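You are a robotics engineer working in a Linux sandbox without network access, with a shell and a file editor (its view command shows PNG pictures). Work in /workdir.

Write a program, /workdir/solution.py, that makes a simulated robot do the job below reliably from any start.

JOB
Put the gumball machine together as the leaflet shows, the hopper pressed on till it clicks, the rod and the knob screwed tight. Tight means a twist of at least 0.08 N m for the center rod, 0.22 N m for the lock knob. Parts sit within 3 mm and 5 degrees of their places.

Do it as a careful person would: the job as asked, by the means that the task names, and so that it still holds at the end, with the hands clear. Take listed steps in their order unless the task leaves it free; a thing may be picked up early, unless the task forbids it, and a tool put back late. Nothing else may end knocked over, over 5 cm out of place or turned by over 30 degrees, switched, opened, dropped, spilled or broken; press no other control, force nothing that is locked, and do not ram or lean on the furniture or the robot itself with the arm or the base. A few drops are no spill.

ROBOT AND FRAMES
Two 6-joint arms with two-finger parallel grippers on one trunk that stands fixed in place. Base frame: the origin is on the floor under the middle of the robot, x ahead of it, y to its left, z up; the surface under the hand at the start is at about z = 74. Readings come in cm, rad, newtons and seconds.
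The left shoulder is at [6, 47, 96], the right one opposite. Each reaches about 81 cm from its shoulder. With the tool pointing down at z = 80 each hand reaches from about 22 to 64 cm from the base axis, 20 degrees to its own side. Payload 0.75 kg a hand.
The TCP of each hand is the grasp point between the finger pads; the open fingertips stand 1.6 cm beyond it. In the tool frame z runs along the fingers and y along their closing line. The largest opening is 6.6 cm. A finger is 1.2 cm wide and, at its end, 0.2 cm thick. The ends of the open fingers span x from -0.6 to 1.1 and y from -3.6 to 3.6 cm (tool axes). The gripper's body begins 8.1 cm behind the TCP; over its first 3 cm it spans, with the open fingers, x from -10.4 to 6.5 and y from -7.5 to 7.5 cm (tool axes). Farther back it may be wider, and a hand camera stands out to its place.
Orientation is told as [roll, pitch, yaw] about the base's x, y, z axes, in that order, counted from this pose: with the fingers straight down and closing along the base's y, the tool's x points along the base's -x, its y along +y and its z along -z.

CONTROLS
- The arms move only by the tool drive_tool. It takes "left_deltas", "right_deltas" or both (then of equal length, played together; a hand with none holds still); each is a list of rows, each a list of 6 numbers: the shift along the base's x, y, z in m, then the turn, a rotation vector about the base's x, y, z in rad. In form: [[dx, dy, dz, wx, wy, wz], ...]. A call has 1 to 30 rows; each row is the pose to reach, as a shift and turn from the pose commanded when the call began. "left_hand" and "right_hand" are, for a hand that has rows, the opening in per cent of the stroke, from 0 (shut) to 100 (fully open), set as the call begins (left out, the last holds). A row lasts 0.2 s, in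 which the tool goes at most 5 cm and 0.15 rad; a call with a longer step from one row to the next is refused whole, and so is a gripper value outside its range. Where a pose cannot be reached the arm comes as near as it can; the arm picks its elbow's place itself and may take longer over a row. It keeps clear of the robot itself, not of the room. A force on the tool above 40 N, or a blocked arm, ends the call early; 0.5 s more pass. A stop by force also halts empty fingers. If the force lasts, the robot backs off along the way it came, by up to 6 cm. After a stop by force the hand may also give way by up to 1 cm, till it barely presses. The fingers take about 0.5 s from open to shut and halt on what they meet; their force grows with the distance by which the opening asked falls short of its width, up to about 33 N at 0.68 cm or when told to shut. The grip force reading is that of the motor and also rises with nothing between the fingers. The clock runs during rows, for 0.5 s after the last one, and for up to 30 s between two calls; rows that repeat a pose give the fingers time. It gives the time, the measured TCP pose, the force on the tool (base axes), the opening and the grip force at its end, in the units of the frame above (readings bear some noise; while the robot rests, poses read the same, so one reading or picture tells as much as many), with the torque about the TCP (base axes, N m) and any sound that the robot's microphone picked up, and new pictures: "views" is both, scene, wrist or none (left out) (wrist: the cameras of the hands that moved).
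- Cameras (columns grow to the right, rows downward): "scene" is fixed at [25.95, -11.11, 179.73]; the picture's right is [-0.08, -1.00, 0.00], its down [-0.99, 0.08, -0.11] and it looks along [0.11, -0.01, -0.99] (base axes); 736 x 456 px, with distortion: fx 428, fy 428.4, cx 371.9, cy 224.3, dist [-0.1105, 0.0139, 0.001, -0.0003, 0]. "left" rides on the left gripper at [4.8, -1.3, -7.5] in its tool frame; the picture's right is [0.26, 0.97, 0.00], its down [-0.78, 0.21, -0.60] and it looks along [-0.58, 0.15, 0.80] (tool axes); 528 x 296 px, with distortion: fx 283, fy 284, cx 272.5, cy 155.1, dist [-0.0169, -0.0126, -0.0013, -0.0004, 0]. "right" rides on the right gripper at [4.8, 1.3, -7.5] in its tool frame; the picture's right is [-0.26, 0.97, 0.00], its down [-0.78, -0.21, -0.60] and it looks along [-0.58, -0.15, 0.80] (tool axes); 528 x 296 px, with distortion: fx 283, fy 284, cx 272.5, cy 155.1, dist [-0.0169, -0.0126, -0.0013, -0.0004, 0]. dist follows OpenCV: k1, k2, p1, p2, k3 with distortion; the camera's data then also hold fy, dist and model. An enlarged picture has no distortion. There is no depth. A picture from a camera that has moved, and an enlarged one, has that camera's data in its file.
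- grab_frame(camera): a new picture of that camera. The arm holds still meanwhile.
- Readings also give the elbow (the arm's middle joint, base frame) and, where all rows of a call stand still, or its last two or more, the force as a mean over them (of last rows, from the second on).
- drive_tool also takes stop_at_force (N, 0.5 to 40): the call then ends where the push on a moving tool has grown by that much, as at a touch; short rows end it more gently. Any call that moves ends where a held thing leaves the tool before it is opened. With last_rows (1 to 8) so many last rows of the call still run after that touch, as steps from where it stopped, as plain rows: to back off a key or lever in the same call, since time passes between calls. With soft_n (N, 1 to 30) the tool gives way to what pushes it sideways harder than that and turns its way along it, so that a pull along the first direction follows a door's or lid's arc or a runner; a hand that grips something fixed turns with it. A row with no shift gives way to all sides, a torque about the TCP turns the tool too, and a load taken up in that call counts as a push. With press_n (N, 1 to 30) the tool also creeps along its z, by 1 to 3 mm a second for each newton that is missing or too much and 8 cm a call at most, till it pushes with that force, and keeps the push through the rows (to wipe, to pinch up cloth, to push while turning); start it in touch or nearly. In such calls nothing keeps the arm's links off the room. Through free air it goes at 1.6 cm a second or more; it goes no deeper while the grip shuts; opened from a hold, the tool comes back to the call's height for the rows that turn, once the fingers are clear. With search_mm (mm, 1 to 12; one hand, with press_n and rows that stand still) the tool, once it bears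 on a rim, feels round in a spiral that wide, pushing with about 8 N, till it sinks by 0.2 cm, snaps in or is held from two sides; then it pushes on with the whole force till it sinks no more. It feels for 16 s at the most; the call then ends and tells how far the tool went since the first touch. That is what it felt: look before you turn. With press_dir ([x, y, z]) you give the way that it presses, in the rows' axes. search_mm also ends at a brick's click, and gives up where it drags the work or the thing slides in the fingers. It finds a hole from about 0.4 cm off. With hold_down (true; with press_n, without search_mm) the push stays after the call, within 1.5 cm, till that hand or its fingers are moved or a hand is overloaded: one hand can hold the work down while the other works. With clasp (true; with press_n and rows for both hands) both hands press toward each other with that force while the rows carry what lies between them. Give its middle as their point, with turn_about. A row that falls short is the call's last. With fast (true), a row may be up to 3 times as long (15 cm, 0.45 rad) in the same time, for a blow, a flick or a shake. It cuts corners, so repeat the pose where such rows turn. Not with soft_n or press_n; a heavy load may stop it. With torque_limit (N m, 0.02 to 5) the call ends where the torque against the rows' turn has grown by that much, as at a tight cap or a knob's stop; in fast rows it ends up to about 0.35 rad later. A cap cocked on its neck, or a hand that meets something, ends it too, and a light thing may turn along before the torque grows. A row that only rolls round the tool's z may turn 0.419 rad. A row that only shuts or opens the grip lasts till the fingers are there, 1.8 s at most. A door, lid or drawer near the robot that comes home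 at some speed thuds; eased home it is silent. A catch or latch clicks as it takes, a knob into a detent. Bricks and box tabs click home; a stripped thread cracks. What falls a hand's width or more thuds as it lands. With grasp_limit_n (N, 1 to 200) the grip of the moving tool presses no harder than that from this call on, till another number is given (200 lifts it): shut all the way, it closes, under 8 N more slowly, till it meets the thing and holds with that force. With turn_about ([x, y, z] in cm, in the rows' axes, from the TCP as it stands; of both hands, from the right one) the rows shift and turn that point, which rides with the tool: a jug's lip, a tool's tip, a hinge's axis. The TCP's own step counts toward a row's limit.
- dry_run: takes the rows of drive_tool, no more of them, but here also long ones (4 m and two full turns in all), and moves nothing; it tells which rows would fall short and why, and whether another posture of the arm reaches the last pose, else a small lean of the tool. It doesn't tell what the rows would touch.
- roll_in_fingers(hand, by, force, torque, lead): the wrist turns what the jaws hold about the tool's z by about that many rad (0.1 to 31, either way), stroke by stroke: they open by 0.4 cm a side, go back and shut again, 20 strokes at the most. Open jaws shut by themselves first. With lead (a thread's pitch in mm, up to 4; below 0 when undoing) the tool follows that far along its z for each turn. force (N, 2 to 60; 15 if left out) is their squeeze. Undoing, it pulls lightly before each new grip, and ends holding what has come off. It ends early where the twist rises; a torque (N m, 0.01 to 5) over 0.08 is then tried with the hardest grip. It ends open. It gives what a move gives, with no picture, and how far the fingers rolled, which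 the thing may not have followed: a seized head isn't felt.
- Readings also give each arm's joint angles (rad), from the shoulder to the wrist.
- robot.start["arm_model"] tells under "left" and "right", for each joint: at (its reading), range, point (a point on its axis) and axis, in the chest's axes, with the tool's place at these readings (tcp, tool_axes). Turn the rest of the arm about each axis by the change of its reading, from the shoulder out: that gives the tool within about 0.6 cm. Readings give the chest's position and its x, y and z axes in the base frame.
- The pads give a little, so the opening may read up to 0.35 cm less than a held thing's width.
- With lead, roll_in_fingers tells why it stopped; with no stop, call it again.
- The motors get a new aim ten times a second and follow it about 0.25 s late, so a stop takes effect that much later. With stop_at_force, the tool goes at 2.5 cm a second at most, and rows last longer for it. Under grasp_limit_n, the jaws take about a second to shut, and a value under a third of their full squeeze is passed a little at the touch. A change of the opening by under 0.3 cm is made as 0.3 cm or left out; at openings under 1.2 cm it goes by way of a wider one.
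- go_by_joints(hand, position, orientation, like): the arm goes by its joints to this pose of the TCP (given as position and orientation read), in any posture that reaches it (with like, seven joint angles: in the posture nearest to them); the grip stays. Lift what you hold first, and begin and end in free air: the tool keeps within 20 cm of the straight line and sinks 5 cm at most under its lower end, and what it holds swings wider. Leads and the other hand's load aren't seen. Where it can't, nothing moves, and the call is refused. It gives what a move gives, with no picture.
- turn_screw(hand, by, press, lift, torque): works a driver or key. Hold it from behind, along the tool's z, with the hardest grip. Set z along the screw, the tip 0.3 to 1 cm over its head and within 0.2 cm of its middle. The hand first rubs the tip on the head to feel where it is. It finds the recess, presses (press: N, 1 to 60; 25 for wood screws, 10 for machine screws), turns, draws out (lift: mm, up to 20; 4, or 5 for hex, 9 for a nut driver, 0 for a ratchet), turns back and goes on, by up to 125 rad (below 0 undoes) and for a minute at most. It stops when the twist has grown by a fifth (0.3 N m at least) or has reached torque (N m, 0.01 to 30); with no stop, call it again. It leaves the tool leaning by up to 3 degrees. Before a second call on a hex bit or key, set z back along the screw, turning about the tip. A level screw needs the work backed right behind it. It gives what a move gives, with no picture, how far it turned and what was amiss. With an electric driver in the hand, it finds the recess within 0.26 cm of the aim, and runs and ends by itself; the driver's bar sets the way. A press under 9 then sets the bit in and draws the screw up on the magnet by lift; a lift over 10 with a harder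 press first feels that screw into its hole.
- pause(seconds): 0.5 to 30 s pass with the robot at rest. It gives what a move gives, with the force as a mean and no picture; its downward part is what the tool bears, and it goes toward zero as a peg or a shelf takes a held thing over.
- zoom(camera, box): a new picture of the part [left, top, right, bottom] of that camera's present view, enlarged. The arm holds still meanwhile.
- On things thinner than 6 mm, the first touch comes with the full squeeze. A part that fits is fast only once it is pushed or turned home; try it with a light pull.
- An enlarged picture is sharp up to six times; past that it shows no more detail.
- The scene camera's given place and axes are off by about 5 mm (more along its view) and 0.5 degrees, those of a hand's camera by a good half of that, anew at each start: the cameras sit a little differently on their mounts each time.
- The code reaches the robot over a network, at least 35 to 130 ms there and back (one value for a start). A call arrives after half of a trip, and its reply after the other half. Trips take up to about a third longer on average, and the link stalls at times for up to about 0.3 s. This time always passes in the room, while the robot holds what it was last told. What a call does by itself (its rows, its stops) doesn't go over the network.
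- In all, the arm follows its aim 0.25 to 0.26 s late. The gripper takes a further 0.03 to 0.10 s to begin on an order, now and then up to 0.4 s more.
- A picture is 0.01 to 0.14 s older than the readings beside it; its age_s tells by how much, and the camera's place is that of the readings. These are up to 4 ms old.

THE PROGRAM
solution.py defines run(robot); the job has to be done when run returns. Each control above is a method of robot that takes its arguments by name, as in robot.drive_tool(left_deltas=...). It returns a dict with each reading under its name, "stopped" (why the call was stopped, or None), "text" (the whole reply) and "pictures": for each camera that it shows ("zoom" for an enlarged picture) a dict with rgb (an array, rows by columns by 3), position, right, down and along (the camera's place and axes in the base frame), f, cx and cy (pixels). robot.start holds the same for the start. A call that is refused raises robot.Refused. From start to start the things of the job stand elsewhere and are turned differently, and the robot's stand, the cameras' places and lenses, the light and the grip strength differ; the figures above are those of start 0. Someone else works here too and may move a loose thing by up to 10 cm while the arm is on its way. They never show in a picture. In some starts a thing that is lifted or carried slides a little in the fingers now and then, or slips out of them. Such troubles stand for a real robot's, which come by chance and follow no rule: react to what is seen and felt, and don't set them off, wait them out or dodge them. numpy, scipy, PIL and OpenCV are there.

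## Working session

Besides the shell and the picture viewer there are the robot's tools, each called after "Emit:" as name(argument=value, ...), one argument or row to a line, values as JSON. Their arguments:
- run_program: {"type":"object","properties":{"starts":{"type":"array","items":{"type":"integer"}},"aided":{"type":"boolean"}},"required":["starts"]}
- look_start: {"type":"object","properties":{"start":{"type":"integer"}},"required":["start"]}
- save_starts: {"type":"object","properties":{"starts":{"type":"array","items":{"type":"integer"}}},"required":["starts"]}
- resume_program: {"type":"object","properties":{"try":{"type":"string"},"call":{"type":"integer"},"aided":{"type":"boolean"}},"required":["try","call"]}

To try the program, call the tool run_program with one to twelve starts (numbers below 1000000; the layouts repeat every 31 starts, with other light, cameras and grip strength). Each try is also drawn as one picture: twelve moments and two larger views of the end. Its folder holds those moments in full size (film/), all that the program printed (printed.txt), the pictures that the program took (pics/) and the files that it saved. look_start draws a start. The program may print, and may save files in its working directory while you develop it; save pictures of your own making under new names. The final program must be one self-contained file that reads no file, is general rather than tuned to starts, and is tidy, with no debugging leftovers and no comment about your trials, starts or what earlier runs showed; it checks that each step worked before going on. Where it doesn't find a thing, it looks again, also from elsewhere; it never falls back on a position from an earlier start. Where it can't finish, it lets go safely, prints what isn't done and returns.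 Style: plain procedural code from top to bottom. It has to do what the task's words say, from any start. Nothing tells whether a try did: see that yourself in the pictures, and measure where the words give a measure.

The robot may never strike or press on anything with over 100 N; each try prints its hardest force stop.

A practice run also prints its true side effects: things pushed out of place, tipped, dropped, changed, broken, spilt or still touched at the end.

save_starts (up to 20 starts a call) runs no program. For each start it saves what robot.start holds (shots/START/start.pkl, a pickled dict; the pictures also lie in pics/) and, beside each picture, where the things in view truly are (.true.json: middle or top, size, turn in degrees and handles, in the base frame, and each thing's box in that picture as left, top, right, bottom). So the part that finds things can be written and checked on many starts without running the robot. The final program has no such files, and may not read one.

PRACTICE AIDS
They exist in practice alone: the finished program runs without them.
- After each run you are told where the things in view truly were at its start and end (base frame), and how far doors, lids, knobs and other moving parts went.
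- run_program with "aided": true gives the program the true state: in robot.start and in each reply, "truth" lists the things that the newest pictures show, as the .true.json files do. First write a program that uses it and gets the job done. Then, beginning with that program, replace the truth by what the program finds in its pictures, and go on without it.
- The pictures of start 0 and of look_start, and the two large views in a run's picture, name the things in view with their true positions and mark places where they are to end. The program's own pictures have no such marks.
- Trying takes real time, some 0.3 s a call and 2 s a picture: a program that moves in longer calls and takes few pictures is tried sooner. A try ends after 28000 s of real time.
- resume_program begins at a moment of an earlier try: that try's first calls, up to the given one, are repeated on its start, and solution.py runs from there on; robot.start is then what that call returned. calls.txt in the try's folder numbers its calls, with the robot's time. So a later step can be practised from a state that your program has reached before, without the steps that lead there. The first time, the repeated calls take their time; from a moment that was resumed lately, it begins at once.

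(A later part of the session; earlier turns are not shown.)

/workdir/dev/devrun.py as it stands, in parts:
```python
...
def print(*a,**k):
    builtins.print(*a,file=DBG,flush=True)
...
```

```bash
cd /workdir; cat src/g_fitting.py src/h_screwing.py src/i_main.py
```

```text
# ---------------------------------------------------------------- fitting the parts

# For each part, in the leaflet's order: what it goes on, its place in the base's frame, in how many turns it fits
# there, and how far it slides in. For a screwed part the place is where it stands on the start of its thread.
SEATS = {"cup": ("base", (0, 0.73, 4.19), 2, 0.55), "mechanism": ("base", (0, -4.91, 4.48), 1, 4.5),
         "hopper": ("base", (0, 0, 8.5), 2, 0.55), "wheel": ("hopper", (0, 0, 9.6), 6, 3.9),
         "plate": ("wheel", (0, 0, 10.5), 3, 1.6), "rod": ("hopper", (0, 0, 12.9), 12, 0.6),
         "globe": ("hopper", (0, 0, 9.6), 12, 1.85), "ring": ("hopper", (0, 0, 18.5), 12, 0.75),
         "lid": ("rod", (0, 0, 19.1), 12, 4.2), "knob": ("rod", (0, 0, 22.75), 12, 0.55)}
ROD_TOP = 23.3
LOWER_PARTS = ("cup", "mechanism", "hopper")
UPPER_PARTS = ("globe", "ring", "lid", "knob")
# These go over a stud. They are held lightly for that, so that they can right themselves on it.
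THREADED_ON = ("wheel", "rod", "lid", "knob")
FROM_SIDE, FROM_FRONT = -1.6, -0.5


def seat_pose(world, name):
    """Where a part belongs. One that slides over another is centred on that one."""
    place, host = placed(world, "base") @ world["seats"][name], placed(world, SEATS[name][0])
    if name not in LOWER_PARTS:
        place[:3, 3] = apply(host, UP * ((inverse(host) @ place)[2, 3] + off_seat(world, "hopper")[2]))
    return place


def off_seat(world, name):
    return difference(placed(world, name), seat_pose(world, name))


def watch_pose(world, target, best_yaw, best_lean=0.45, ray=(-0.62, 0.08, 0.78)):
    """A pose of the left hand, clear of the right one, whose camera sees this point from the side along the ray."""
    things, points = obstacles(world), hand_points(FULL_OPENING)
    other = arm_points("right", placed(world, "right"), carried_points(world, "right"))
    choices = [(1.5 * abs(wrap(yaw - best_yaw)) + distance / 12 + 1.5 * abs(lean - best_lean), yaw, lean, distance)
               for yaw in heading("left", target) + np.linspace(-1.35, 1.35, 19) for lean in np.arange(0.15, 0.8, 0.15)
               for distance in (30, 33, 36, 40, 45) if lean > best_lean - 0.31]
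    for _, yaw, lean, distance in sorted(choices):
        rot = turn([0, 0, yaw]) @ turn([0, -lean, 0]) @ DOWN
        tool = pose(target - rot @ (world["mount"]["left"][:3, 3] + distance * np.array(ray)), rot)
        spots = arm_points("left", tool, points)
        if (in_reach("left", tool, SPAN - 1) and tool[0, 3] > 19 and clearance(world, things, spots) > 3
                and np.linalg.norm(spots[:, None] - other, axis=2).min() > 8):
            return tool
    raise Trouble("the left hand has no place from which to watch")


def change_sides(world, target):
    """Takes the left hand round the right one, from its place beside the machine to that before it or back."""
    first = yaw_of(placed(world, "left") @ pose(rot=DOWN))
    for yaw in np.linspace(first, FROM_FRONT if world["watching"] == FROM_SIDE else FROM_SIDE, 4)[1:]:
        travel(world, "left", watch_pose(world, target, yaw))
    world["watching"] = yaw


def take_post(world, target):
    travel(world, "left", watch_pose(world, target, FROM_SIDE), width=FULL_OPENING)
    world["watching"] = FROM_SIDE


def watch(world, camera, name, points, least=LEAST_MERIT):
    """Measures a part and the machine in a picture enlarged on these points. Gives the names of those that were seen."""
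    view, names = snap(world, camera, points), machine(world)[::-1]
    if "hopper" in names and not latched(world):
        loosen(world, "hopper", [0.2, 0.2, 0.1, 0.01, 0.01, 0.03])
    if world["held"].get("right") != name:
        names = dict.fromkeys([name] + names)
    elif camera == "right":
        observe_held(world, "right", view)
    else:
        names = names[::-1] + [name]
    return {other for other in names if observe(world, view, other, least[other])}


def watch_seat(world, name):
    """Has both hands' cameras measure a part where it meets its seat. Gives the names of the parts that were seen."""
    radius = 0.75 * max(BODIES[name][:3]) + 1.8
    points = placed(world, name)[:3, 3] + corners(radius, -3, 3)
    return watch(world, "right", name, points) | watch(world, "left", name, points)


def expect_machine(world, seen):
    if seen.isdisjoint(machine(world)):
        raise Trouble("the machine isn't where it was")


def watch_machine(world, name):
    """Has the hands' cameras, which have just come to the machine, measure all of it and this part."""
    loosen(world, "base", [0.2, 0.2, 0, 0, 0, 0.02])
    points = np.vstack([outline(world, other, 0.7) for other in machine(world) + [name]])
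    watch(world, "right", name, points, SURE_MERIT)
    expect_machine(world, watch(world, "left", name, points, SURE_MERIT))


def square_up_hopper(world):
    """The plug under the hopper is oblong. Holds the hopper up for the left hand's camera to see which way that lies."""
    grip = inverse(world["local"]["hopper"])
    place = pose([30, -10, 111], yaw=1.0 - yaw_of(grip @ pose(rot=DOWN)))
    travel(world, "right", place @ grip)
    travel(world, "left", watch_pose(world, place[:3, 3], FROM_SIDE, 0.95, (-0.83, 0.1, 0.55)), width=FULL_OPENING)
    loosen_grip(world, "right", 0.5)
    observe_held(world, "right", snap(world, "right", outline(world, "hopper", 1.5)))
    view = snap(world, "left", outline(world, "hopper", 2.0))
    observe(world, view, "hopper")
    view["pose"], place = placed(world, "left eye"), placed(world, "hopper")
    fits = [fit_pose(view, HOPPER_PLUG, place @ pose(yaw=yaw), np.diag([3e-3] * 3 + [1e-5] * 3), [(MESHES["hopper"], place)])
            for yaw in (0, np.pi / 2)]
    print("   plug", [fit and round(fit["merit"], 2) for fit in fits], tr("hopper"), round(np.degrees(yaw_of(place))))  # DBG
    if not all(fits):
        raise Trouble("the hopper's plug doesn't show")
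    if fits[1]["merit"] > fits[0]["merit"]:
        set_frame(world, "hopper", "right", world["local"]["hopper"] @ pose(yaw=np.pi / 2), np.zeros(6))
        loosen_grip(world, "right", 1.0)
    park(world, "left")
    world["seats"]["hopper"] = plan_fitting(world, "hopper", [(0, "right", inverse(world["local"]["hopper"]))])[2]
    if world["seats"]["hopper"] is None:
        raise Trouble("the hopper can't be turned to fit")


def nudge(world, shift, angle=0.0, wait=0, **options):
    """Shifts the right hand's aim and turns it about its own axis, leaving the lead on each joint as it is."""
    first = world["aim"]["right"]
    last = joints_for("right", pose(shift) @ forward("right", first)[0]) + [0, 0, 0, 0, 0, angle]
    return drive(world, "right", [first] * wait + [last] * 3, **options)


def bring_over(world, name):
    """Carries the held part over the machine and has both hands' cameras measure it there."""
    entry = SEATS[name][3]
    top = max(placed(world, other)[2, 3] + BODIES[other][3] for other in machine(world))
    travel(world, "right", tool_for(world, "right", raised(seat_pose(world, name), max(entry + 2, top + 1.2 - seat_pose(world, name)[2, 3]))))
    take_post(world, seat_pose(world, name)[:3, 3] + UP * entry)
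    loosen_grip(world, "right", 1.0)
    watch_machine(world, name)
    report(world, "over", name)  # DBG


def line_up(world, name, offset):
    """Holds the part just over the mouth of its seat, as exactly as the cameras can tell."""
    goal = lambda gap: tool_for(world, "right", pose(offset + UP * (SEATS[name][3] + gap)) @ seat_pose(world, name))
    glide(world, "right", [goal(1.0)], pace=1.5, grasp_limit_n=4 if name in THREADED_ON else 200)
    for attempt in range(7):
        settle(world, "right", goal(0.4), world["local"][name][:3, 3], 0.05 if attempt else 0.15)
        loosen_grip(world, "right", 0.15)
        expect_machine(world, watch_seat(world, name))
        report(world, "lined", name)  # DBG
        if attempt in (0, 3):
            change_sides(world, placed(world, name)[:3, 3])
            watch_seat(world, name)
            report(world, "other side", name)  # DBG
        miss = off_seat(world, name)
        if attempt and length(miss[:2] - offset[:2]) < 0.05 + 0.01 * attempt and length(miss[3:]) < 0.022 + 0.003 * attempt:
            return


def lower(world, name):
    """Lowers the part in short steps until it bears on something. Tells whether it has gone into its seat."""
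    start, sent, lag, force, entry = world["read"]["right"][2, 3], 0.0, 0.0, 0.0, SEATS[name][3]
    height = lambda: off_seat(world, name)[2]
    guided = lambda: entry > 3 and height() < entry - 1.9
    while (height() > (0.3 if force > 3.5 else -0.2 if name in THREADED_ON else -0.5)
           and lag < (0.9 if guided() else 0.33 if name in THREADS else 0.55)):
        step = 0.35 if height() > 0.9 else 0.17
        force = nudge(world, -step * UP)["right_mean force"][2]
        sent += step
        lag = sent - start + world["read"]["right"][2, 3]
        print("    low", round(sent, 2), round(lag, 2), (off_seat(world, name)[:3] * 10).round(1), world["reply"]["right_mean force"])  # DBG
    if force > 8:
        nudge(world, UP * max(lag - 0.15, 0))
    loosen_grip(world, "right", 0.5)
    watch_seat(world, name)
    report(world, "lowered", name)  # DBG
    return sits(world, name) or guided()


def sits(world, name):
    miss = off_seat(world, name)
    return (length(miss[:2]) < 0.3 and miss[2] < np.clip(0.3 * SEATS[name][3], 0.3, 0.45)
            and length(miss[3:5]) < max(0.07, 0.25 / MESHES[name]["radius"]))


def latched(world):
    """The hopper's catch snaps when it takes and pops when it lets go."""
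    return world["heard"].rfind("snap") > world["heard"].rfind("pop")


def press_home(world, name):
    """Takes the hopper, or a part that bears on it, by its middle and pushes straight down until the hopper clicks."""
    straddle(world, name)
    set_fingers(world, "right", 0, 5, grasp_limit_n=200)
    for _ in range(3):
        for camera in HANDS:
            watch(world, camera, "hopper", np.vstack([outline(world, other, 0.7) for other in ("base", "hopper")]))
        play = placed(world, "base")[:3, 1]
        aside = off_seat(world, "hopper")[:3] @ play
        report(world, "centring", "hopper")  # DBG
        if abs(aside) < 0.13:
            break
        nudge(world, -aside * play)
    way, first = -UP - 0.16 * turn([0, 0, world["aim"]["right"][0]])[:, 0], world["aim"]["right"]
    for _ in range(12):
        if latched(world) or world["reply"]["stopped"] or world["reply"]["right_ft_force"][2] > 30:
            break
        aside = give_way(world) * [1, 1, 0]
        first = joints_for("right", pose(aside) @ forward("right", first)[0])
        nudge(world, 0.5 * way + aside)
        print("    press", world["reply"]["right_ft_force"], tr("hopper"))  # DBG
    drive(world, "right", [first] * 3)
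    set_fingers(world, "right", GRIPS[name][1] + 1.3)
    if not latched(world):
        raise Trouble("the hopper doesn't click")
    pin(world, "hopper", SEATS["hopper"][1][2])


def insert(world, name):
    """Sets the held part into its seat, trying beside the first aim where it catches on the rim."""
    if name == "hopper":
        square_up_hopper(world)
    bring_over(world, name)
    for x, y in ((0, 0), (0, 0), (0.12, 0), (-0.12, 0), (0, 0.12), (0, -0.12)):
        line_up(world, name, np.array([x, y, 0]))
        if lower(world, name):
            let_go(world, "right", SEATS[name][0], [0.05, 0.05, 0.1, 0.015, 0.015, 0.015])
            return
    raise Trouble(f"the {name} doesn't go into its place")


def inspect(world, name):
    """Tells whether a part that the fingers have left sits in its place. It may have slid there by itself."""
    view = snap(world, "left", np.vstack([outline(world, name, 1.0), apply(seat_pose(world, name), MESHES[name]["points"])]))
    left_at, stuck = world["local"][name], measure(world, view, name)
    world["local"][name] = inverse(placed(world, SEATS[name][0])) @ seat_pose(world, name)
    home = measure(world, view, name)
    if stuck and (not home or stuck["merit"] > home["merit"] + 0.02):
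        world["local"][name] = left_at
    seen = watch_seat(world, name)
    report(world, "inspected", name)  # DBG
    return name in seen and sits(world, name)


def revisit(world, name):
    """Brings the empty hands back to a part that was left on the machine. Tells whether it sits in its place."""
    place = seat_pose(world, name)
    top = max(placed(world, other)[2, 3] + BODIES[other][3] for other in machine(world))
    travel(world, "right", pose([*place[:2, 3], top + 3.5], turn([0, 0, 0.4]) @ DOWN), width=FULL_OPENING)
    take_post(world, place[:3, 3])
    loosen(world, name, [0.1, 0.1, 0.2, 0.02, 0.02, 0.05])
    watch_machine(world, "base")
    return inspect(world, name)


def pin(world, name, height):
    """Notes that a part is now fast at this height in the base."""
    host = placed(world, SEATS[name][0])
    local = inverse(host) @ placed(world, "base") @ pose(UP * height, yaw=yaw_of(inverse(placed(world, "base")) @ placed(world, name)))
    set_frame(world, name, SEATS[name][0], pose(local[:3, 3] * UP, yaw=yaw_of(local)), [0.03, 0.03, 0.05, 0.003, 0.003, 0.02])


# ---------------------------------------------------------------- screwing

# For each screwed part: the twist (N m) beyond which it counts as tight, and its height then.
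THREADS = {"rod": (0.17, 12.3), "knob": (0.27, 22.2)}
FLATS = {"rod": 6, "knob": 12}
PITCH = 0.1
STROKE = np.pi / 3
FREE_STROKES = 31


def give_way(world, push=0.0):
    """The shift that takes the right hand away from what pushes it, all but this upward push."""
    axes = turn([0, 0, world["aim"]["right"][0]])
    force = (world["reply"].get("right_mean force") or np.zeros(3)) @ axes - push * UP
    return axes @ ((force - np.clip(force, -1, 1)) * [0.012, 0.06, 0.03])


def roll(world, angle, wait=0, push=0.0, **options):
    """Turns the right hand about its own axis. It follows the thread down and gives way to what pushes it."""
    reply = nudge(world, give_way(world, push) - UP * PITCH * angle / (2 * np.pi), angle, wait, **options)
    if reply["stopped"] or "pop" in str(reply.get("heard")):
        raise Trouble("the hand was stopped while it turned" if reply["stopped"] else "the hopper has come loose")
    return reply["right_moment"][2]


def roll_back(world, name, angle):
    nudge(world, give_way(world) * [1, 1, 0], -angle, 2, width=GRIPS[name][1] + 1.3, fast=True)


def straddle(world, name):
    """Sets the open fingers, upright, on both sides of a part that stands in its place, square to two flats."""
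    flats, place = FLATS.get(name, 12), placed(world, name)
    tools = [pose(place[:3, 3], yaw=yaw_of(place) + 2 * np.pi * k / flats) @ pose(UP * GRIPS[name][0] - DOWN @ TIP, DOWN) for k in range(flats)]
    tool = min(tools, key=lambda tool: abs(joints_for("right", tool)[5] + STROKE / 2))
    set_fingers(world, "right", open_width(name, tool), 2)
    glide(world, "right", [raised(tool, 0.3)], pace=1.0)
    watch_seat(world, name)
    settle(world, "right", pose(placed(world, name)[:3, 3] - place[:3, 3]) @ tool, TIP * [0, 0, 1], 0.06, 8, 0.7)
    world["way"]["right"] = np.zeros(6)
    drive(world, "right", [joints_for("right", world["read"]["right"]) + world["bias"]["right"]] * 2)


def run_down(world, name):
    """Runs a part down the free length of its thread with a light grip, noting the twist that reads as none."""
    twists = world["idle twists"]
    while len(twists) < FREE_STROKES and (len(twists) < 6 or np.mean(twists[-2:]) < np.median(twists) + 0.08):
        twists.append(roll(world, STROKE, 5, width=0, grasp_limit_n=6))
        print("   ", len(twists), twists[-1], world["reply"]["right_mean force"], opening(world, "right"), world["reply"]["right_position"], tr(name))  # DBG
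        roll_back(world, name, STROKE)
    return np.median(twists)


def seated(world):
    return max(world["twists"]) > 0.05


def tight(world, name):
    return np.mean(sorted(world["twists"])[-3:]) > THREADS[name][0]


def note_twist(world, twist_now, idle):
    if twist_now - idle > 0.03:
        twist_now = (twist_now + call(world, "pause", seconds=0.5)["right_moment"][2]) / 2
    world["twists"].append(twist_now - idle)
    print("   ", 0, round(twist_now - idle, 3), world["reply"]["right_mean force"], opening(world, "right"), tr("knob" if "knob" in machine(world) else "rod"), tr("base"))  # DBG


def shut_on(world, name, force):
    set_fingers(world, "right", 0, 5, grasp_limit_n=force)
    if abs(opening(world, "right") - GRIPS[name][1]) > 0.3:
        raise Trouble(f"the {name} didn't come between the fingers")
    return opening(world, "right")


def find_flats(world, name):
    """Feels round a part for where it is narrowest, and leaves the open fingers square to these flats."""
    side, widths = 2 * np.pi / FLATS[name], []
    for _ in range(6):
        widths.append(shut_on(world, name, 7))
        roll_back(world, name, side / 6)
    flats = np.angle(-np.exp(-2j * np.pi * np.arange(6) / 6) @ widths) / FLATS[name]
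    print("    flats", widths, round(np.degrees(flats)))  # DBG
    nudge(world, np.zeros(3), flats - 0.02)


def light_stroke(world, name, idle):
    """Turns a part on with a light grip, and no farther than to where it begins to bear."""
    shut_on(world, name, 14)
    for _ in range(3):
        if not seated(world):
            note_twist(world, roll(world, STROKE / 3), idle)


def firm_stroke(world, name, idle):
    """Turns a part on by one of its sides, in small steps and with the hardest grip, bearing down on it."""
    find_flats(world, name)
    shut_on(world, name, 7)
    roll(world, 0.0, width=0, grasp_limit_n=14)
    for _ in range(72 // FLATS[name]):
        if not tight(world, name):
            note_twist(world, roll(world, 2 * np.pi / 72, push=6.0, width=0, grasp_limit_n=200), idle)


def tighten(world, name, idle):
    """Goes on stroke by stroke, each at the same height on the part, until the twist has clearly passed the mark."""
    height = lambda: forward("right", world["aim"]["right"])[0][2, 3]
    level = height()
    for _ in range(20):
        if tight(world, name):
            return
        if seated(world):
            firm_stroke(world, name, idle)
        else:
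            light_stroke(world, name, idle)
            level -= PITCH * STROKE / (2 * np.pi)
        nudge(world, UP * max(level - height(), 0))
        roll_back(world, name, 0 if seated(world) else STROKE)
    raise Trouble(f"the {name} doesn't get tight")


def screw_down(world, name):
    fix_aim(world, "right")
    straddle(world, name)
    idle = run_down(world, name)
    mark(world, name + "_run")  # DBG
    tighten(world, name, idle)
    pin(world, name, THREADS[name][1])


# ---------------------------------------------------------------- the job

def install(world, name):
    """Does one step of the leaflet, or what is left of it."""
    if name in loose(world) or not revisit(world, name):
        prepare(world, name)
        fetch(world, name)
        world["idle twists"], world["twists"] = [], [0.0] * 3
        mark(world, name + "_held")  # DBG
        insert(world, name)
        mark(world, name + "_in")  # DBG
        if name not in ("hopper", *THREADS):
            draw_back(world, "right", name)
        if not inspect(world, name):
            raise Trouble(f"the {name} doesn't sit in its place")
    if name in ("hopper", "wheel", "plate", "lid", "knob") and not latched(world):
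        press_home(world, "lid" if name == "knob" else name)
    if name in THREADS:
        screw_down(world, name)
    draw_back(world, "right", name)
    if name == "knob" and not latched(world):
        raise Trouble("the hopper has come loose")


def clear_hands(world):
    """Sets down what a hand still holds and takes the hands up and away."""
    for hand in HANDS:
        name = world["held"].get(hand)
        if name:
            glide(world, hand, [raised(placed(world, hand), 1 + SEATS[name][3])], pace=1.0)
            put_down(world, hand, world["taken from"])
        elif opening(world, hand) < FULL_OPENING - 1:
            set_fingers(world, hand, opening(world, hand) + 0.8)
        park(world, hand)


def assemble(world, todo):
    while todo:
        try:
            mark(world, todo[0])  # DBG
            clear_hands(world)
            review(world)
            install(world, todo[0])
            todo.pop(0)
            world["mishaps"] = 0
        except Trouble as trouble:
            world["mishaps"] += 1
            if world["mishaps"] > 5:
                raise
            print(f"{todo[0]}: {trouble}; trying again")
            for hand in HANDS:
                loosen(world, hand + " joints", 0.25 * world["mishaps"] * JOINT_ERRORS)


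def run(robot):
    world, todo = new_world(robot), list(SEATS)
    try:
        survey(world)
        assemble(world, todo)
        print("The gumball machine is put together.")
    except (Trouble, robot.Refused) as trouble:
        print(f"Stopped: {trouble}. Not done: {', '.join(todo)}.")
    for _ in range(3):
        with suppress(Trouble, robot.Refused):
            clear_hands(world)
```

```bash
cd /workdir; ls runs/081_start117/ runs/081_start117/film; grep -nE "relay|fetch|#1[0-9][0-9] (drive|go)" runs/081_start117/dbg.txt | cut -c1-150 | head -40; dev/py dev/cl.py 081_start117 119 128 2>&1 | cut -c1-260 | head -40; cat dev/cl.py
```

```text
runs/081_start117/:
calls.txt
cp_knob.pkl
cp_knob2.pkl
cp_knob3.pkl
cp_knob4.pkl
cp_knob5.pkl
dbg.txt
film
film.png
log.pkl
pics
printed.txt
solution.py

runs/081_start117/film:
00_0s.png
01_52s.png
02_103s.png
03_167s.png
04_267s.png
05_414s.png
06_573s.png
07_752s.png
08_929s.png
09_1148s.png
10_1415s.png
11_1697s.png
67:   relay knob 82.9 right [ 34.75 -37.  ] 152
89:   relay knob 82.8 right [ 34.74 -37.  ] 152
104:   relay knob 30.8 right [ 43.09 -40.06] 143
120:   fetch knob 2.1 53
124:   #122 drive_tool: stopped in row 7 (right hand): the force on the tool passed its limit at 46 N (the readings are from after the stop); the comm
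125:   #124 drive_tool: stopped in row 4 (right hand): the force on the tool passed its limit at 40 N (the readings are from after the stop); the comm
126:   #125 go_by_joints: stopped (right hand): the force on the tool passed its limit at 41 N (the readings are from after the stop); the commanded p
127:   #126 drive_tool: stopped in row 4 (right hand): the force on the tool passed its limit at 52 N (the readings are from after the stop); the comm
128:   #127 go_by_joints: stopped (right hand): the force on the tool passed its limit at 51 N (the readings are from after the stop); the commanded p
135:   fetch knob 2.1 53
139:   #140 drive_tool: stopped in row 8 (right hand): the force on the tool passed its limit at 40 N (the readings are from after the stop); the comm
140:   #142 drive_tool: stopped in row 3 (right hand): the force on the tool passed its limit at 52 N (the readings are from after the stop); the comm
147:   fetch knob 2.1 53
150:   #152 drive_tool: stopped in row 10 (right hand): the force on the tool passed its limit at 40 N (the readings are from after the stop); the com
157:   fetch knob 2.1 53
160:   #161 drive_tool: stopped in row 10 (right hand): the force on the tool passed its limit at 40 N (the readings are from after the stop); the com
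162:    fetch(world, name)
164:  File "solution.py", line 1589, in fetch
119 drive right 12 [ 1.98 -2.8  -2.17  0.4   0.5  -0.67]  [44.82, -40.19, 80.81] [-0.06  0.6   0.    1.7   0.51  1.24  0.66] [-25.  10.  28.]  
120 zoom right
121 drive right 2 [0. 0. 0. 0. 0. 0.] {'right_hand': 73.03030303030303} [44.85, -40.16, 80.81] [-0.06  0.6   0.    1.69  0.51  1.24  0.66] [-24.  12.  28.]  
122 drive right 8 [-0.55 -0.95 -1.62 -0.    0.01  0.  ]  [44.59, -40.19, 80.95] [-0.07  0.59  0.    1.71  0.53  1.23  0.62] [-5.  0.  7.]  stopped in row 7 (right hand): the force on the tool passed its limit at 46 N (the readings are from after the stop); the
123 go_by right   {'hand': 'right'} [44.61, -40.24, 80.85] [-0.07  0.59  0.    1.71  0.53  1.23  0.62] [-11.   8.  16.]  
124 drive right 8 [-0.62 -2.04 -4.29 -0.03  0.06 -0.02]  [44.56, -40.23, 80.89] [-0.07  0.59  0.    1.71  0.52  1.23  0.62] [-4.  0.  8.]  stopped in row 4 (right hand): the force on the tool passed its limit at 40 N (the readings are from after the stop); the
125 go_by right   {'hand': 'right'} [44.57, -40.25, 80.8] [-0.07  0.59  0.    1.71  0.52  1.23  0.63] [-6.  2.  8.]  stopped (right hand): the force on the tool passed its limit at 41 N (the readings are from after the stop); the commanded pose is now the meas
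126 drive right 9 [-0.93 -1.56 -6.7  -0.01  0.05 -0.01]  [44.78, -40.09, 80.68] [-0.06  0.59  0.    1.71  0.52  1.21  0.65] [-4. -0.  7.]  stopped in row 4 (right hand): the force on the tool passed its limit at 52 N (the readings are from after the stop); the
127 go_by right   {'hand': 'right'} [44.82, -40.07, 80.65] [-0.06  0.59  0.    1.71  0.51  1.21  0.67] [-5.  0.  6.]  stopped (right hand): the force on the tool passed its limit at 51 N (the readings are from after the stop); the commanded pose is now the mea
128 drive right 4 [0. 0. 0. 0. 0. 0.] {'right_hand': 84.84848484848486} [44.81, -40.07, 80.66] [-0.06  0.59  0.    1.71  0.51  1.21  0.67] [-4.  1.  4.]  
import pickle,sys,numpy as np
np.set_printoptions(precision=2,suppress=True,linewidth=200)
L=pickle.load(open('/workdir/runs/%s/log.pkl'%sys.argv[1],'rb'))['log']
a,b=int(sys.argv[2]),int(sys.argv[3])
for i in range(a-1,min(b,len(L))):
    n,kw,r=L[i]
    if n in('zoom','grab_frame'): print(i+1,n,kw.get('camera')); continue
    h='left' if 'left_deltas' in kw or kw.get('hand')=='left' else 'right'
    rows=kw.get(h+'_deltas')
    print(i+1,n[:5],h,len(rows) if rows else '',np.array(rows[-1])*[100,100,100,1,1,1] if rows else '',{k:v for k,v in kw.items() if 'deltas' not in k and k not in('position','orientation')} or '',r.get(h+'_position'),np.array(r.get(h+'_joint angles')),np.array(r.get(h+'_ft_force')).round(0),r.get('heard') or '',r['stopped'] or '')
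    if len(sys.argv)>4: print(r['text'])
```

View /workdir/runs/081_start117/film/11_1697s.png

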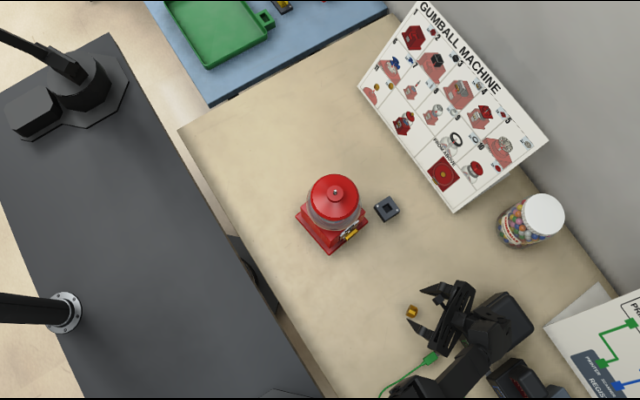

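```bash
cd /workdir; ls shots/117 shots/117/pics 2>/dev/null; ls shots | wc -l; ls dev
```

```text
191
P.json
an3.py
an3b.py
an3c.py
an4.py
an4b.py
an5.py
cal.py
cams.py
cl.py
colstat.py
cp_a.pkl
cp_c.pkl
cp_e.pkl
cp_f.pkl
cp_g.pkl
cp_jlid.pkl
cp_jring.pkl
devrun.py
ds.py
e1.py
e2.py
e3.py
e4.py
e5.py
e6.py
fd.py
fingfit.py
fingfit2.py
fingfit3.py
gr1.py
kin.py
lg.sh
lib0.py
load.py
look1.py
look2.py
mk.sh
mont.py
ms.py
park2.py
park3.py
park_eval.py
pics.py
plansim.py
planview.py
plot.py
ps.sh
py
q1.py
q2.py
q3.py
q4.py
refit.py
refit2.py
sh.py
shapefit.py
shapes.py
spots2.py
spots_eval.py
st1.py
stiff.py
sub.py
t1.py
t2.py
t3.py
tipsim.py
truth.py
vis.py
x1.py
x10.py
x11.py
x12.py
x13.py
x14.py
x15.py
x16.py
x17.py
x18.py
x19.py
x2.py
x20.py
x21.py
x22.py
x3.py
x4.py
x5.py
x6.py
x7.py
x8.py
x9.py
xfull.py
xlib.py
xlib2.py
xlib3.py
xlib4.py
xsurvey.py
xviews.py
```

```bash
cd /workdir; ls shots/1 shots/1/* | head -20; cat shots/1/pics/*scene*.true.json 2>/dev/null | head -c 1500; cat dev/mont.py | head -30
```

```text
shots/1/start.pkl

shots/1:
pics
start.pkl

shots/1/pics:
000_left.json
000_left.png
000_left.true.json
000_right.json
000_right.png
000_right.true.json
000_scene.json
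000_scene.png
000_scene.true.json
{"time_s": 0.0, "things": [{"name": "machine base", "centre": [56.2, -16.9, 78.5], "size": [12.8, 12.8, 9.0], "yaw": 109.0, "tilt": 0, "foot_top_z": [74.0, 83.0], "box": [401, 175, 460, 244]}, {"name": "coin cup", "centre": [32.3, 1.8, 75.9], "size": [5.0, 4.8, 3.8], "yaw": 124.0, "tilt": 0, "foot_top_z": [74.0, 77.8], "box": [294, 261, 322, 291]}, {"name": "coin mechanism", "centre": [34.1, 13.3, 76.2], "size": [5.6, 3.7, 4.5], "yaw": -155.0, "tilt": 0, "foot_top_z": [74.0, 78.5], "box": [256, 231, 275, 263]}, {"name": "candy wheel", "centre": [40.1, -15.4, 75.2], "size": [6.8, 6.8, 2.5], "yaw": -57.0, "tilt": 0, "foot_top_z": [74.0, 76.5], "box": [382, 260, 413, 292]}, {"name": "brush plate", "centre": [50.2, 15.3, 74.8], "size": [6.8, 6.3, 1.6], "yaw": -168.0, "tilt": 0, "foot_top_z": [74.0, 75.6], "box": [277, 173, 306, 200]}, {"name": "globe", "centre": [60.4, -40.7, 78.8], "size": [11.9, 11.9, 9.6], "yaw": 96.0, "tilt": 0, "foot_top_z": [74.0, 83.6], "box": [516, 202, 572, 258]}, {"name": "sealing ring", "centre": [43.5, -33.8, 74.6], "size": [8.8, 8.8, 1.2], "yaw": -118.0, "tilt": 0, "foot_top_z": [74.0, 75.2], "box": [463, 274, 505, 315]}, {"name": "machine lid", "centre": [34.2, -47.6, 75.5], "size": [9.7, 9.7, 3.1], "yaw": -90.0, "tilt": 0, "foot_top_z": [74.0, 77.1], "box": [508, 337, 557, 386]}, {"name": "hopper", "centre": [47.2, 3.1, 76.5], "size": [10.4, 10.4, 5.0], "yaw": -12.0, "tilt": 0, "foot_top_z": [74.0, 79.0], "box": [300, 186, 365, 246]}, {"name": "cenimport sys
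from PIL import Image, ImageDraw
def mont(files,out,cols=2,scale=1.0,label=True):
    ims=[Image.open(f).convert('RGB') if isinstance(f,str) else Image.fromarray(f) for f in files]
    ims=[i.resize((int(i.width*scale),int(i.height*scale)),Image.LANCZOS) for i in ims]
    w=max(i.width for i in ims);h=max(i.height for i in ims)
    rows=(len(ims)+cols-1)//cols
    W=Image.new('RGB',(w*cols,h*rows))
    for k,i in enumerate(ims):
        if label and isinstance(files[k],str):
            ImageDraw.Draw(i).text((2,2),files[k].split('/')[-1],fill=(255,255,0))
        W.paste(i,((k%cols)*w,(k//cols)*h))
    W.save(out)
if __name__=='__main__':
    mont(sys.argv[4:],sys.argv[1],int(sys.argv[2]),float(sys.argv[3]))
```

```bash
cd /workdir; dev/py - <<'E'
import json,numpy as np
rows=[]
for s in range(31):
    try: t=json.load(open(f'shots/{s}/pics/000_scene.true.json'))['things']
    except Exception as e: continue
    if s==1:
        for x in t: print(x['name'],x['centre'],x['size'],x.get('yaw'))
names=set()
import glob
D={}
for f in glob.glob('shots/*/pics/000_scene.true.json'):
    s=int(f.split('/')[1]); t=json.load(open(f))['things']
    for x in t: D.setdefault(s%31,{})[x['name']]=x
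print(set(k for d in D.values() for k in d))
E
cat dev/ps.sh; sed -n 1,200p dev/plansim.py
```

```text
machine base [56.2, -16.9, 78.5] [12.8, 12.8, 9.0] 109.0
coin cup [32.3, 1.8, 75.9] [5.0, 4.8, 3.8] 124.0
coin mechanism [34.1, 13.3, 76.2] [5.6, 3.7, 4.5] -155.0
candy wheel [40.1, -15.4, 75.2] [6.8, 6.8, 2.5] -57.0
brush plate [50.2, 15.3, 74.8] [6.8, 6.3, 1.6] -168.0
globe [60.4, -40.7, 78.8] [11.9, 11.9, 9.6] 96.0
sealing ring [43.5, -33.8, 74.6] [8.8, 8.8, 1.2] -118.0
machine lid [34.2, -47.6, 75.5] [9.7, 9.7, 3.1] -90.0
hopper [47.2, 3.1, 76.5] [10.4, 10.4, 5.0] -12.0
center rod [58.3, -27.5, 79.9] [1.6, 1.6, 11.0] 90.0
lock knob [57.1, 5.1, 75.0] [2.8, 2.8, 2.1] 159.0
#!/bin/bash
cd /workdir; export OMP_NUM_THREADS=1 OPENBLAS_NUM_THREADS=1
dev/py dev/plansim.py "range($1,$2,2)" > /tmp/o0 2>&1 & dev/py dev/plansim.py "range($1+1,$2,2)" > /tmp/o1 2>&1; wait; cat /tmp/o0 /tmp/o1 | sort -n
from load import *
import load,builtins
REL={'hopper':(-24,6,10,45,67),'lid':(-27,-13,-26,-3,70),'cup':(-29,5,-8,43,68),'mechanism':(-29,4,8,42,67),'ring':(-30,-4,-15,36,70),'knob':(-30,9,-5,33,69),'plate':(-28,10,8,43,70),'wheel':(-31,8,-6,42,73),'base':(-22,0,1,22,64),'globe':(-11,6,-23,-11,63)}
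import os; SEED=int(os.environ.get("SEED",0))
def layout(s):
    w=world_of(s%31)
    if s<31: return w
    rg=np.random.default_rng(s); rod=placed(w,'rod')[:3,3]
    for n in REL: del w['local'][n]
    for n in ['base','globe','hopper','lid','ring','wheel','plate','cup','mechanism','knob']:
        for k in range(2000):
            a,b,c,d,f=REL[n]; T=pose([rod[0]+rg.uniform(a,b),rod[1]+rg.uniform(c,d),74],yaw=rg.uniform(0,6.3)); F=footprint(n,T)
            if min(from_shoulder(T[:3,3],h) for h in HANDS)<f and F[:,0].min()>max(rod[0]-35,21) and F[:,0].max()<rod[0]+11.5 and min(sideways_gap(t,F).min() for t in obstacles(w))>2: break
        set_frame(w,n,'table',pose(-74*UP)@T,np.zeros(6))
    return w
def sim(s,verbose=False):
    w=layout(s); log=[]; rod=placed(w,'rod')[:3,3]
    mark_out(w,~((GRID[...,1]<rod[1]-32)&(GRID[...,0]<rod[0]-9))&~((GRID[...,1]<rod[1]-28)&(GRID[...,0]>rod[0]-5)))
    load.print=builtins.print if verbose else lambda *a:None
    def pick_(w,name,hand,grip):
        view_pose(w,hand,name,yaw_of(placed(w,name)@grip@pose(rot=DOWN)))
        w['held'][hand]=name; w['g']=(hand[0],round(np.degrees(tilt_of(grip@pose(rot=DOWN)))))
    def put_(w,hand,place):
        n=w['held'].pop(hand); set_frame(w,n,'table',pose(-74*UP)@place,np.zeros(6)); log.append('%s>%s%d'%(n[:2],*w['g']))
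    def slide_(w,hand,grip,shift):
        w['local']['base']=pose(shift)@w['local']['base']; log.append('S%s%.0f/%d'%(hand[0],length(shift),np.degrees(tilt_of(grip@pose(rot=DOWN)))))
    load.pick=pick_; load.put_down=put_; load.slide_base=slide_; load.review=lambda w:None
    rg=np.random.default_rng(s+SEED); last={}
    def jitter():
        c=rg.normal(size=2)*.3
        for n in BODIES:
            if w['parent'][n]=='table':
                d=np.r_[c+rg.normal(size=2)*.12,0]; w['local'][n]=pose(d-last.get(n,0))@w['local'][n]; last[n]=d
    try:
        for name in SEATS:
            jitter()
            prepare(w,name); fetch(w,name); w['held'].clear()
            if w['g'][1]: log.append('%s~%d'%(name[:2],w['g'][1]))
            S=seat_pose(w,name); host=SEATS[name][0]
            w['read']['right']=pose(S[:3,3]+5*UP,DOWN); yy=[yaw_of(watch_pose(w,S[:3,3]+UP*SEATS[name][3],y)@pose(rot=DOWN)) for y in (FROM_SIDE,FROM_FRONT)]
            if name in ('cup','knob'): log.append('(%d)'%np.degrees(yy[1]-yy[0]))
            set_frame(w,name,host,inverse(placed(w,host))@S,np.zeros(6))
    except Trouble as t: log.append('TROUBLE %s: %s'%(name,t))
    return log,w
if __name__=='__main__':
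    for s in eval(sys.argv[1]):
        t=time.time(); log,w=sim(s,len(sys.argv)>2); builtins.print(s,' '.join(log),placed(w,'base')[:2,3].round(),'%ds'%(time.time()-t),flush=True)Traceback (most recent call last):
  File "<stdin>", line 7, in <module>
KeyError: 'size'
```

```bash
cd /workdir; cat dev/sub.py; cat dev/xlib4.py; cat dev/xfull.py dev/x22.py; cat dev/mk.sh; cat dev/load.py; cat dev/tipsim.py
```

```text
def sub(p,a,b,n=1):
    p='/workdir/src/'+p if '/' not in p else p
    s=open(p).read(); assert s.count(a)==n,(p,a,s.count(a)); open(p,'w').write(s.replace(a,b))
def true_rel(name):
    if name not in TRUTH or 'base' not in TRUTH: return ''
    b,x=TRUTH['base'],TRUTH[name]; d=turn([0,0,-np.radians(b['yaw'])])@(np.array(x['centre'])-b['centre'])
    return 'true rel %s foot %.1f yaw %.0f tilt %d base %s %s'%(d[:2].round(2),x['foot_top_z'][0]-74,wrap(x['yaw']-b['yaw'],360),x['tilt'],b['centre'][:2],b['yaw'])
def tr(n): x=TRUTH.get(n); return x and (x['centre'],x['yaw'])
def true_w(name):
    if name not in TRUTH or 'base' not in TRUTH: return ''
    x=TRUTH[name]; b=TRUTH['base']; d=np.array(x['centre'])-b['centre']
    return 'TRUE %s foot %.1f yaw %.0f tilt %d'%(d[:2].round(1),x['foot_top_z'][0]-74,x['yaw']-b['yaw'],x['tilt'])
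def report(world,tag,name):
    print('  ',tag,name,(off_seat(world,name)*[10,10,10,57,57,57]).round(1),true_w(name),'w',opening(world,'right'))
MARKS={}
def mark(world,tag):
    MARKS[tag]=MARKS.get(tag,0)+1
    print('T',world['reply']['clock'],end=' '); checkpoint(world,tag+('' if MARKS[tag]==1 else str(MARKS[tag])))
def main(robot): real_run(robot)
import glob
def find_cp(robot,pattern):
    c=robot.start['clock']
    for f in glob.glob(pattern):
        w=pickle.load(open(f,'rb'))[0]
        if abs(w['reply']['clock']-c)<3 and length(np.array(w['reply']['right_position'])-robot.start['right_position'])<.3 and f.count('_')==2: return f
    raise Exception('no cp')
def main(robot):
    f=find_cp(robot,'/workdir/runs/%s_start*/cp_*.pkl'%RUN); name=f.split('cp_')[1][:-4].rstrip('0123456789')
    world=restore(robot,f); names=list(SEATS); k=names.index(name)
    assemble(world,names[k:k+COUNT]); clear_hands(world); say(world['heard'][-20:])
#!/bin/bash
cd /workdir; cat src/*.py dev/devrun.py "$@" > solution.py; python3 -m py_compile solution.py && rm -rf __pycache__
import glob,sys,pickle,json,time
sys.path.insert(0,'/workdir/dev')
for f in sorted(glob.glob('/workdir/src/*.py')): exec(compile(open(f).read(),f,'exec'),globals())
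from mont import mont
from truth import truth
np.set_printoptions(precision=2,suppress=True,linewidth=200)
def draw(view,shape,place,others,im=None,col=(0,255,0)):
    im=view['rgb'].copy() if im is None else im
    S=edge_samples(view,shape,place,others)
    for u,v in pixels(view,S['points']): im[int(round(v)),int(round(u))]=col
    return im
def drawall(world,view,names):
    view['pose']=placed(world,eye_of(view['camera'])); im=view['rgb'].copy()
    for n in names:
        sh=finger_mesh(opening(world,n),True) if n in HANDS else MESHES[n]; T=placed(world,n)
        draw(view,sh,T,in_the_way(world,view,[n],sh,T),im)
    return im
class _R: pass
def world_of(s):
    r=_R(); r.start=pickle.load(open(f'/workdir/shots/{s}/start.pkl','rb')); w=new_world(r); tr=truth(s)
    for n,x in tr.items(): set_frame(w,n,'table',pose([x['centre'][0],x['centre'][1],x['foot_top_z'][0]-74],yaw=np.radians(x['yaw']-90*(n=='rod'))),[.3,.3,0,0,0,.03])
    x=tr['rod']; set_frame(w,'stand','table',pose([x['centre'][0],x['centre'][1],0]),[.3,.3,0,0,0,.03]); w['back']=x['centre'][0]+11
    return w
def run_dir(r): return glob.glob(f'/workdir/runs/{r}*')[0]
def load_run(r): return pickle.load(open(run_dir(r)+'/log.pkl','rb'))
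def obs_view(o):
    v=o['view']; P=v['pose']
    return make_view(dict(rgb=v['rgb'] if 'rgb' in v else cv2.imdecode(v['jpg'],1),f=v['f'],cx=v['centre'][0],cy=v['centre'][1],position=P[:3,3],right=P[:3,0],down=P[:3,1],along=P[:3,2]),v['camera'])
def obs_things(o):
    n=o['name']; sh=finger_mesh(o['width'][n],False) if n in HANDS else MESHES[n]
    oth=[] if n in HANDS else [(MESHES[k],T) for k,T in o['frames'].items() if k in MESHES and k!=n]+[(finger_mesh(o['width'][h],True),o['frames'][h]) for h in HANDS]
    T=o['before']; A=T if o['fit'] is None else twist(o['fit']['step'],apply(T,sh['middle']))@T
    return sh,T,A,oth
def show(r,idx,cols=3,scale=1,gamma=.8,raw=False,prior=False):
    O=load_run(r)['obs'] if isinstance(r,str) else r; ims=[]
    for i in idx:
        o=O[i]; v=obs_view(o); sh,T,A,oth=obs_things(o); im=(255*(v['rgb']/255)**gamma).astype(np.uint8)
        if prior: draw(v,sh,T,oth,im,(255,0,255))
        if not raw: draw(v,sh,A,oth,im)
        cv2.putText(im,'%d %s %s %s'%(i,v['camera'],o['name'],'' if o['fit'] is None else '%.2f'%o['fit']['merit']),(2,12),0,.45,(255,255,0))
        ims.append(cv2.resize(im,(528,int(im.shape[0]*528/im.shape[1])),interpolation=cv2.INTER_AREA) if im.shape[1]>528 else im)
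    mont(ims,'/tmp/a.png',cols,scale)
from plansim import *
import plansim
def tsim(s,target,k):
    w=layout(s); log=[]; rod=placed(w,'rod')[:3,3]; rg=np.random.default_rng(s*7+k)
    mark_out(w,~((GRID[...,1]<rod[1]-32)&(GRID[...,0]<rod[0]-9))&~((GRID[...,1]<rod[1]-28)&(GRID[...,0]>rod[0]-5)))
    load.print=lambda *a:None; st={'done':False}
    def pick_(w,name,hand,grip):
        view_pose(w,hand,name,yaw_of(placed(w,name)@grip@pose(rot=DOWN)))
        if name==target and not st['done']:
            st['done']=True; R=resting(name,TIPPINGS[name][k]); p=placed(w,name)[:3,3]*[1,1,0]
            for i in range(500):
                T=pose(p+np.r_[rg.normal(size=2)*(2+i/50+3*(name=='rod')),0],yaw=rg.uniform(0,6.3))@R
                P=apply(pose(74*UP)@T,MESHES[name]['points']); P=np.vstack([P,(P+P.mean(0))/2,P.mean(0)])
                if min(gap_to(t,P) for t in obstacles(w,[name]))>.3: break
            set_frame(w,name,'table',T,np.zeros(6)); log.append('|TIP %s %d|'%(T[:2,3].round(),np.degrees(np.arctan2(T[1,2],T[0,2])))); raise Trouble('slip')
        w['held'][hand]=name; w['g']=(hand[0],round(np.degrees(-np.arcsin(np.clip(grip[2,0],-1,1)))))
    def put_(w,hand,place):
        n=w['held'].pop(hand); w['astray'].clear()
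        set_frame(w,n,'table',pose(-74*UP)@place,np.zeros(6)); log.append('%s>%s%d/%d'%(n[:2],*w['g'],np.degrees(tilt_of(place))))
    def slide_(w,hand,grip,shift):
        w['local']['base']=pose(shift)@w['local']['base']
    load.pick=pick_; load.put_down=put_; load.slide_base=slide_; load.review=lambda w:None
    try:
        for name in SEATS:
            try: prepare(w,name); fetch(w,name)
            except Trouble as t:
                if str(t)!='slip': raise
                log=log[-1:]; prepare(w,name); fetch(w,name)
            w['held'].clear()
            S=seat_pose(w,name); host=SEATS[name][0]
            set_frame(w,name,host,inverse(placed(w,host))@S,np.zeros(6))
            if name==target: log.append('fit%d'%w['g'][1]); break
    except Trouble as t: log.append('TROUBLE %s'%t)
    return log
if __name__=='__main__':
    for s in eval(sys.argv[3]):
        t=time.time(); log=tsim(s,sys.argv[1],int(sys.argv[2])); builtins.print(s,' '.join(log),'%ds'%(time.time()-t),flush=True)
```

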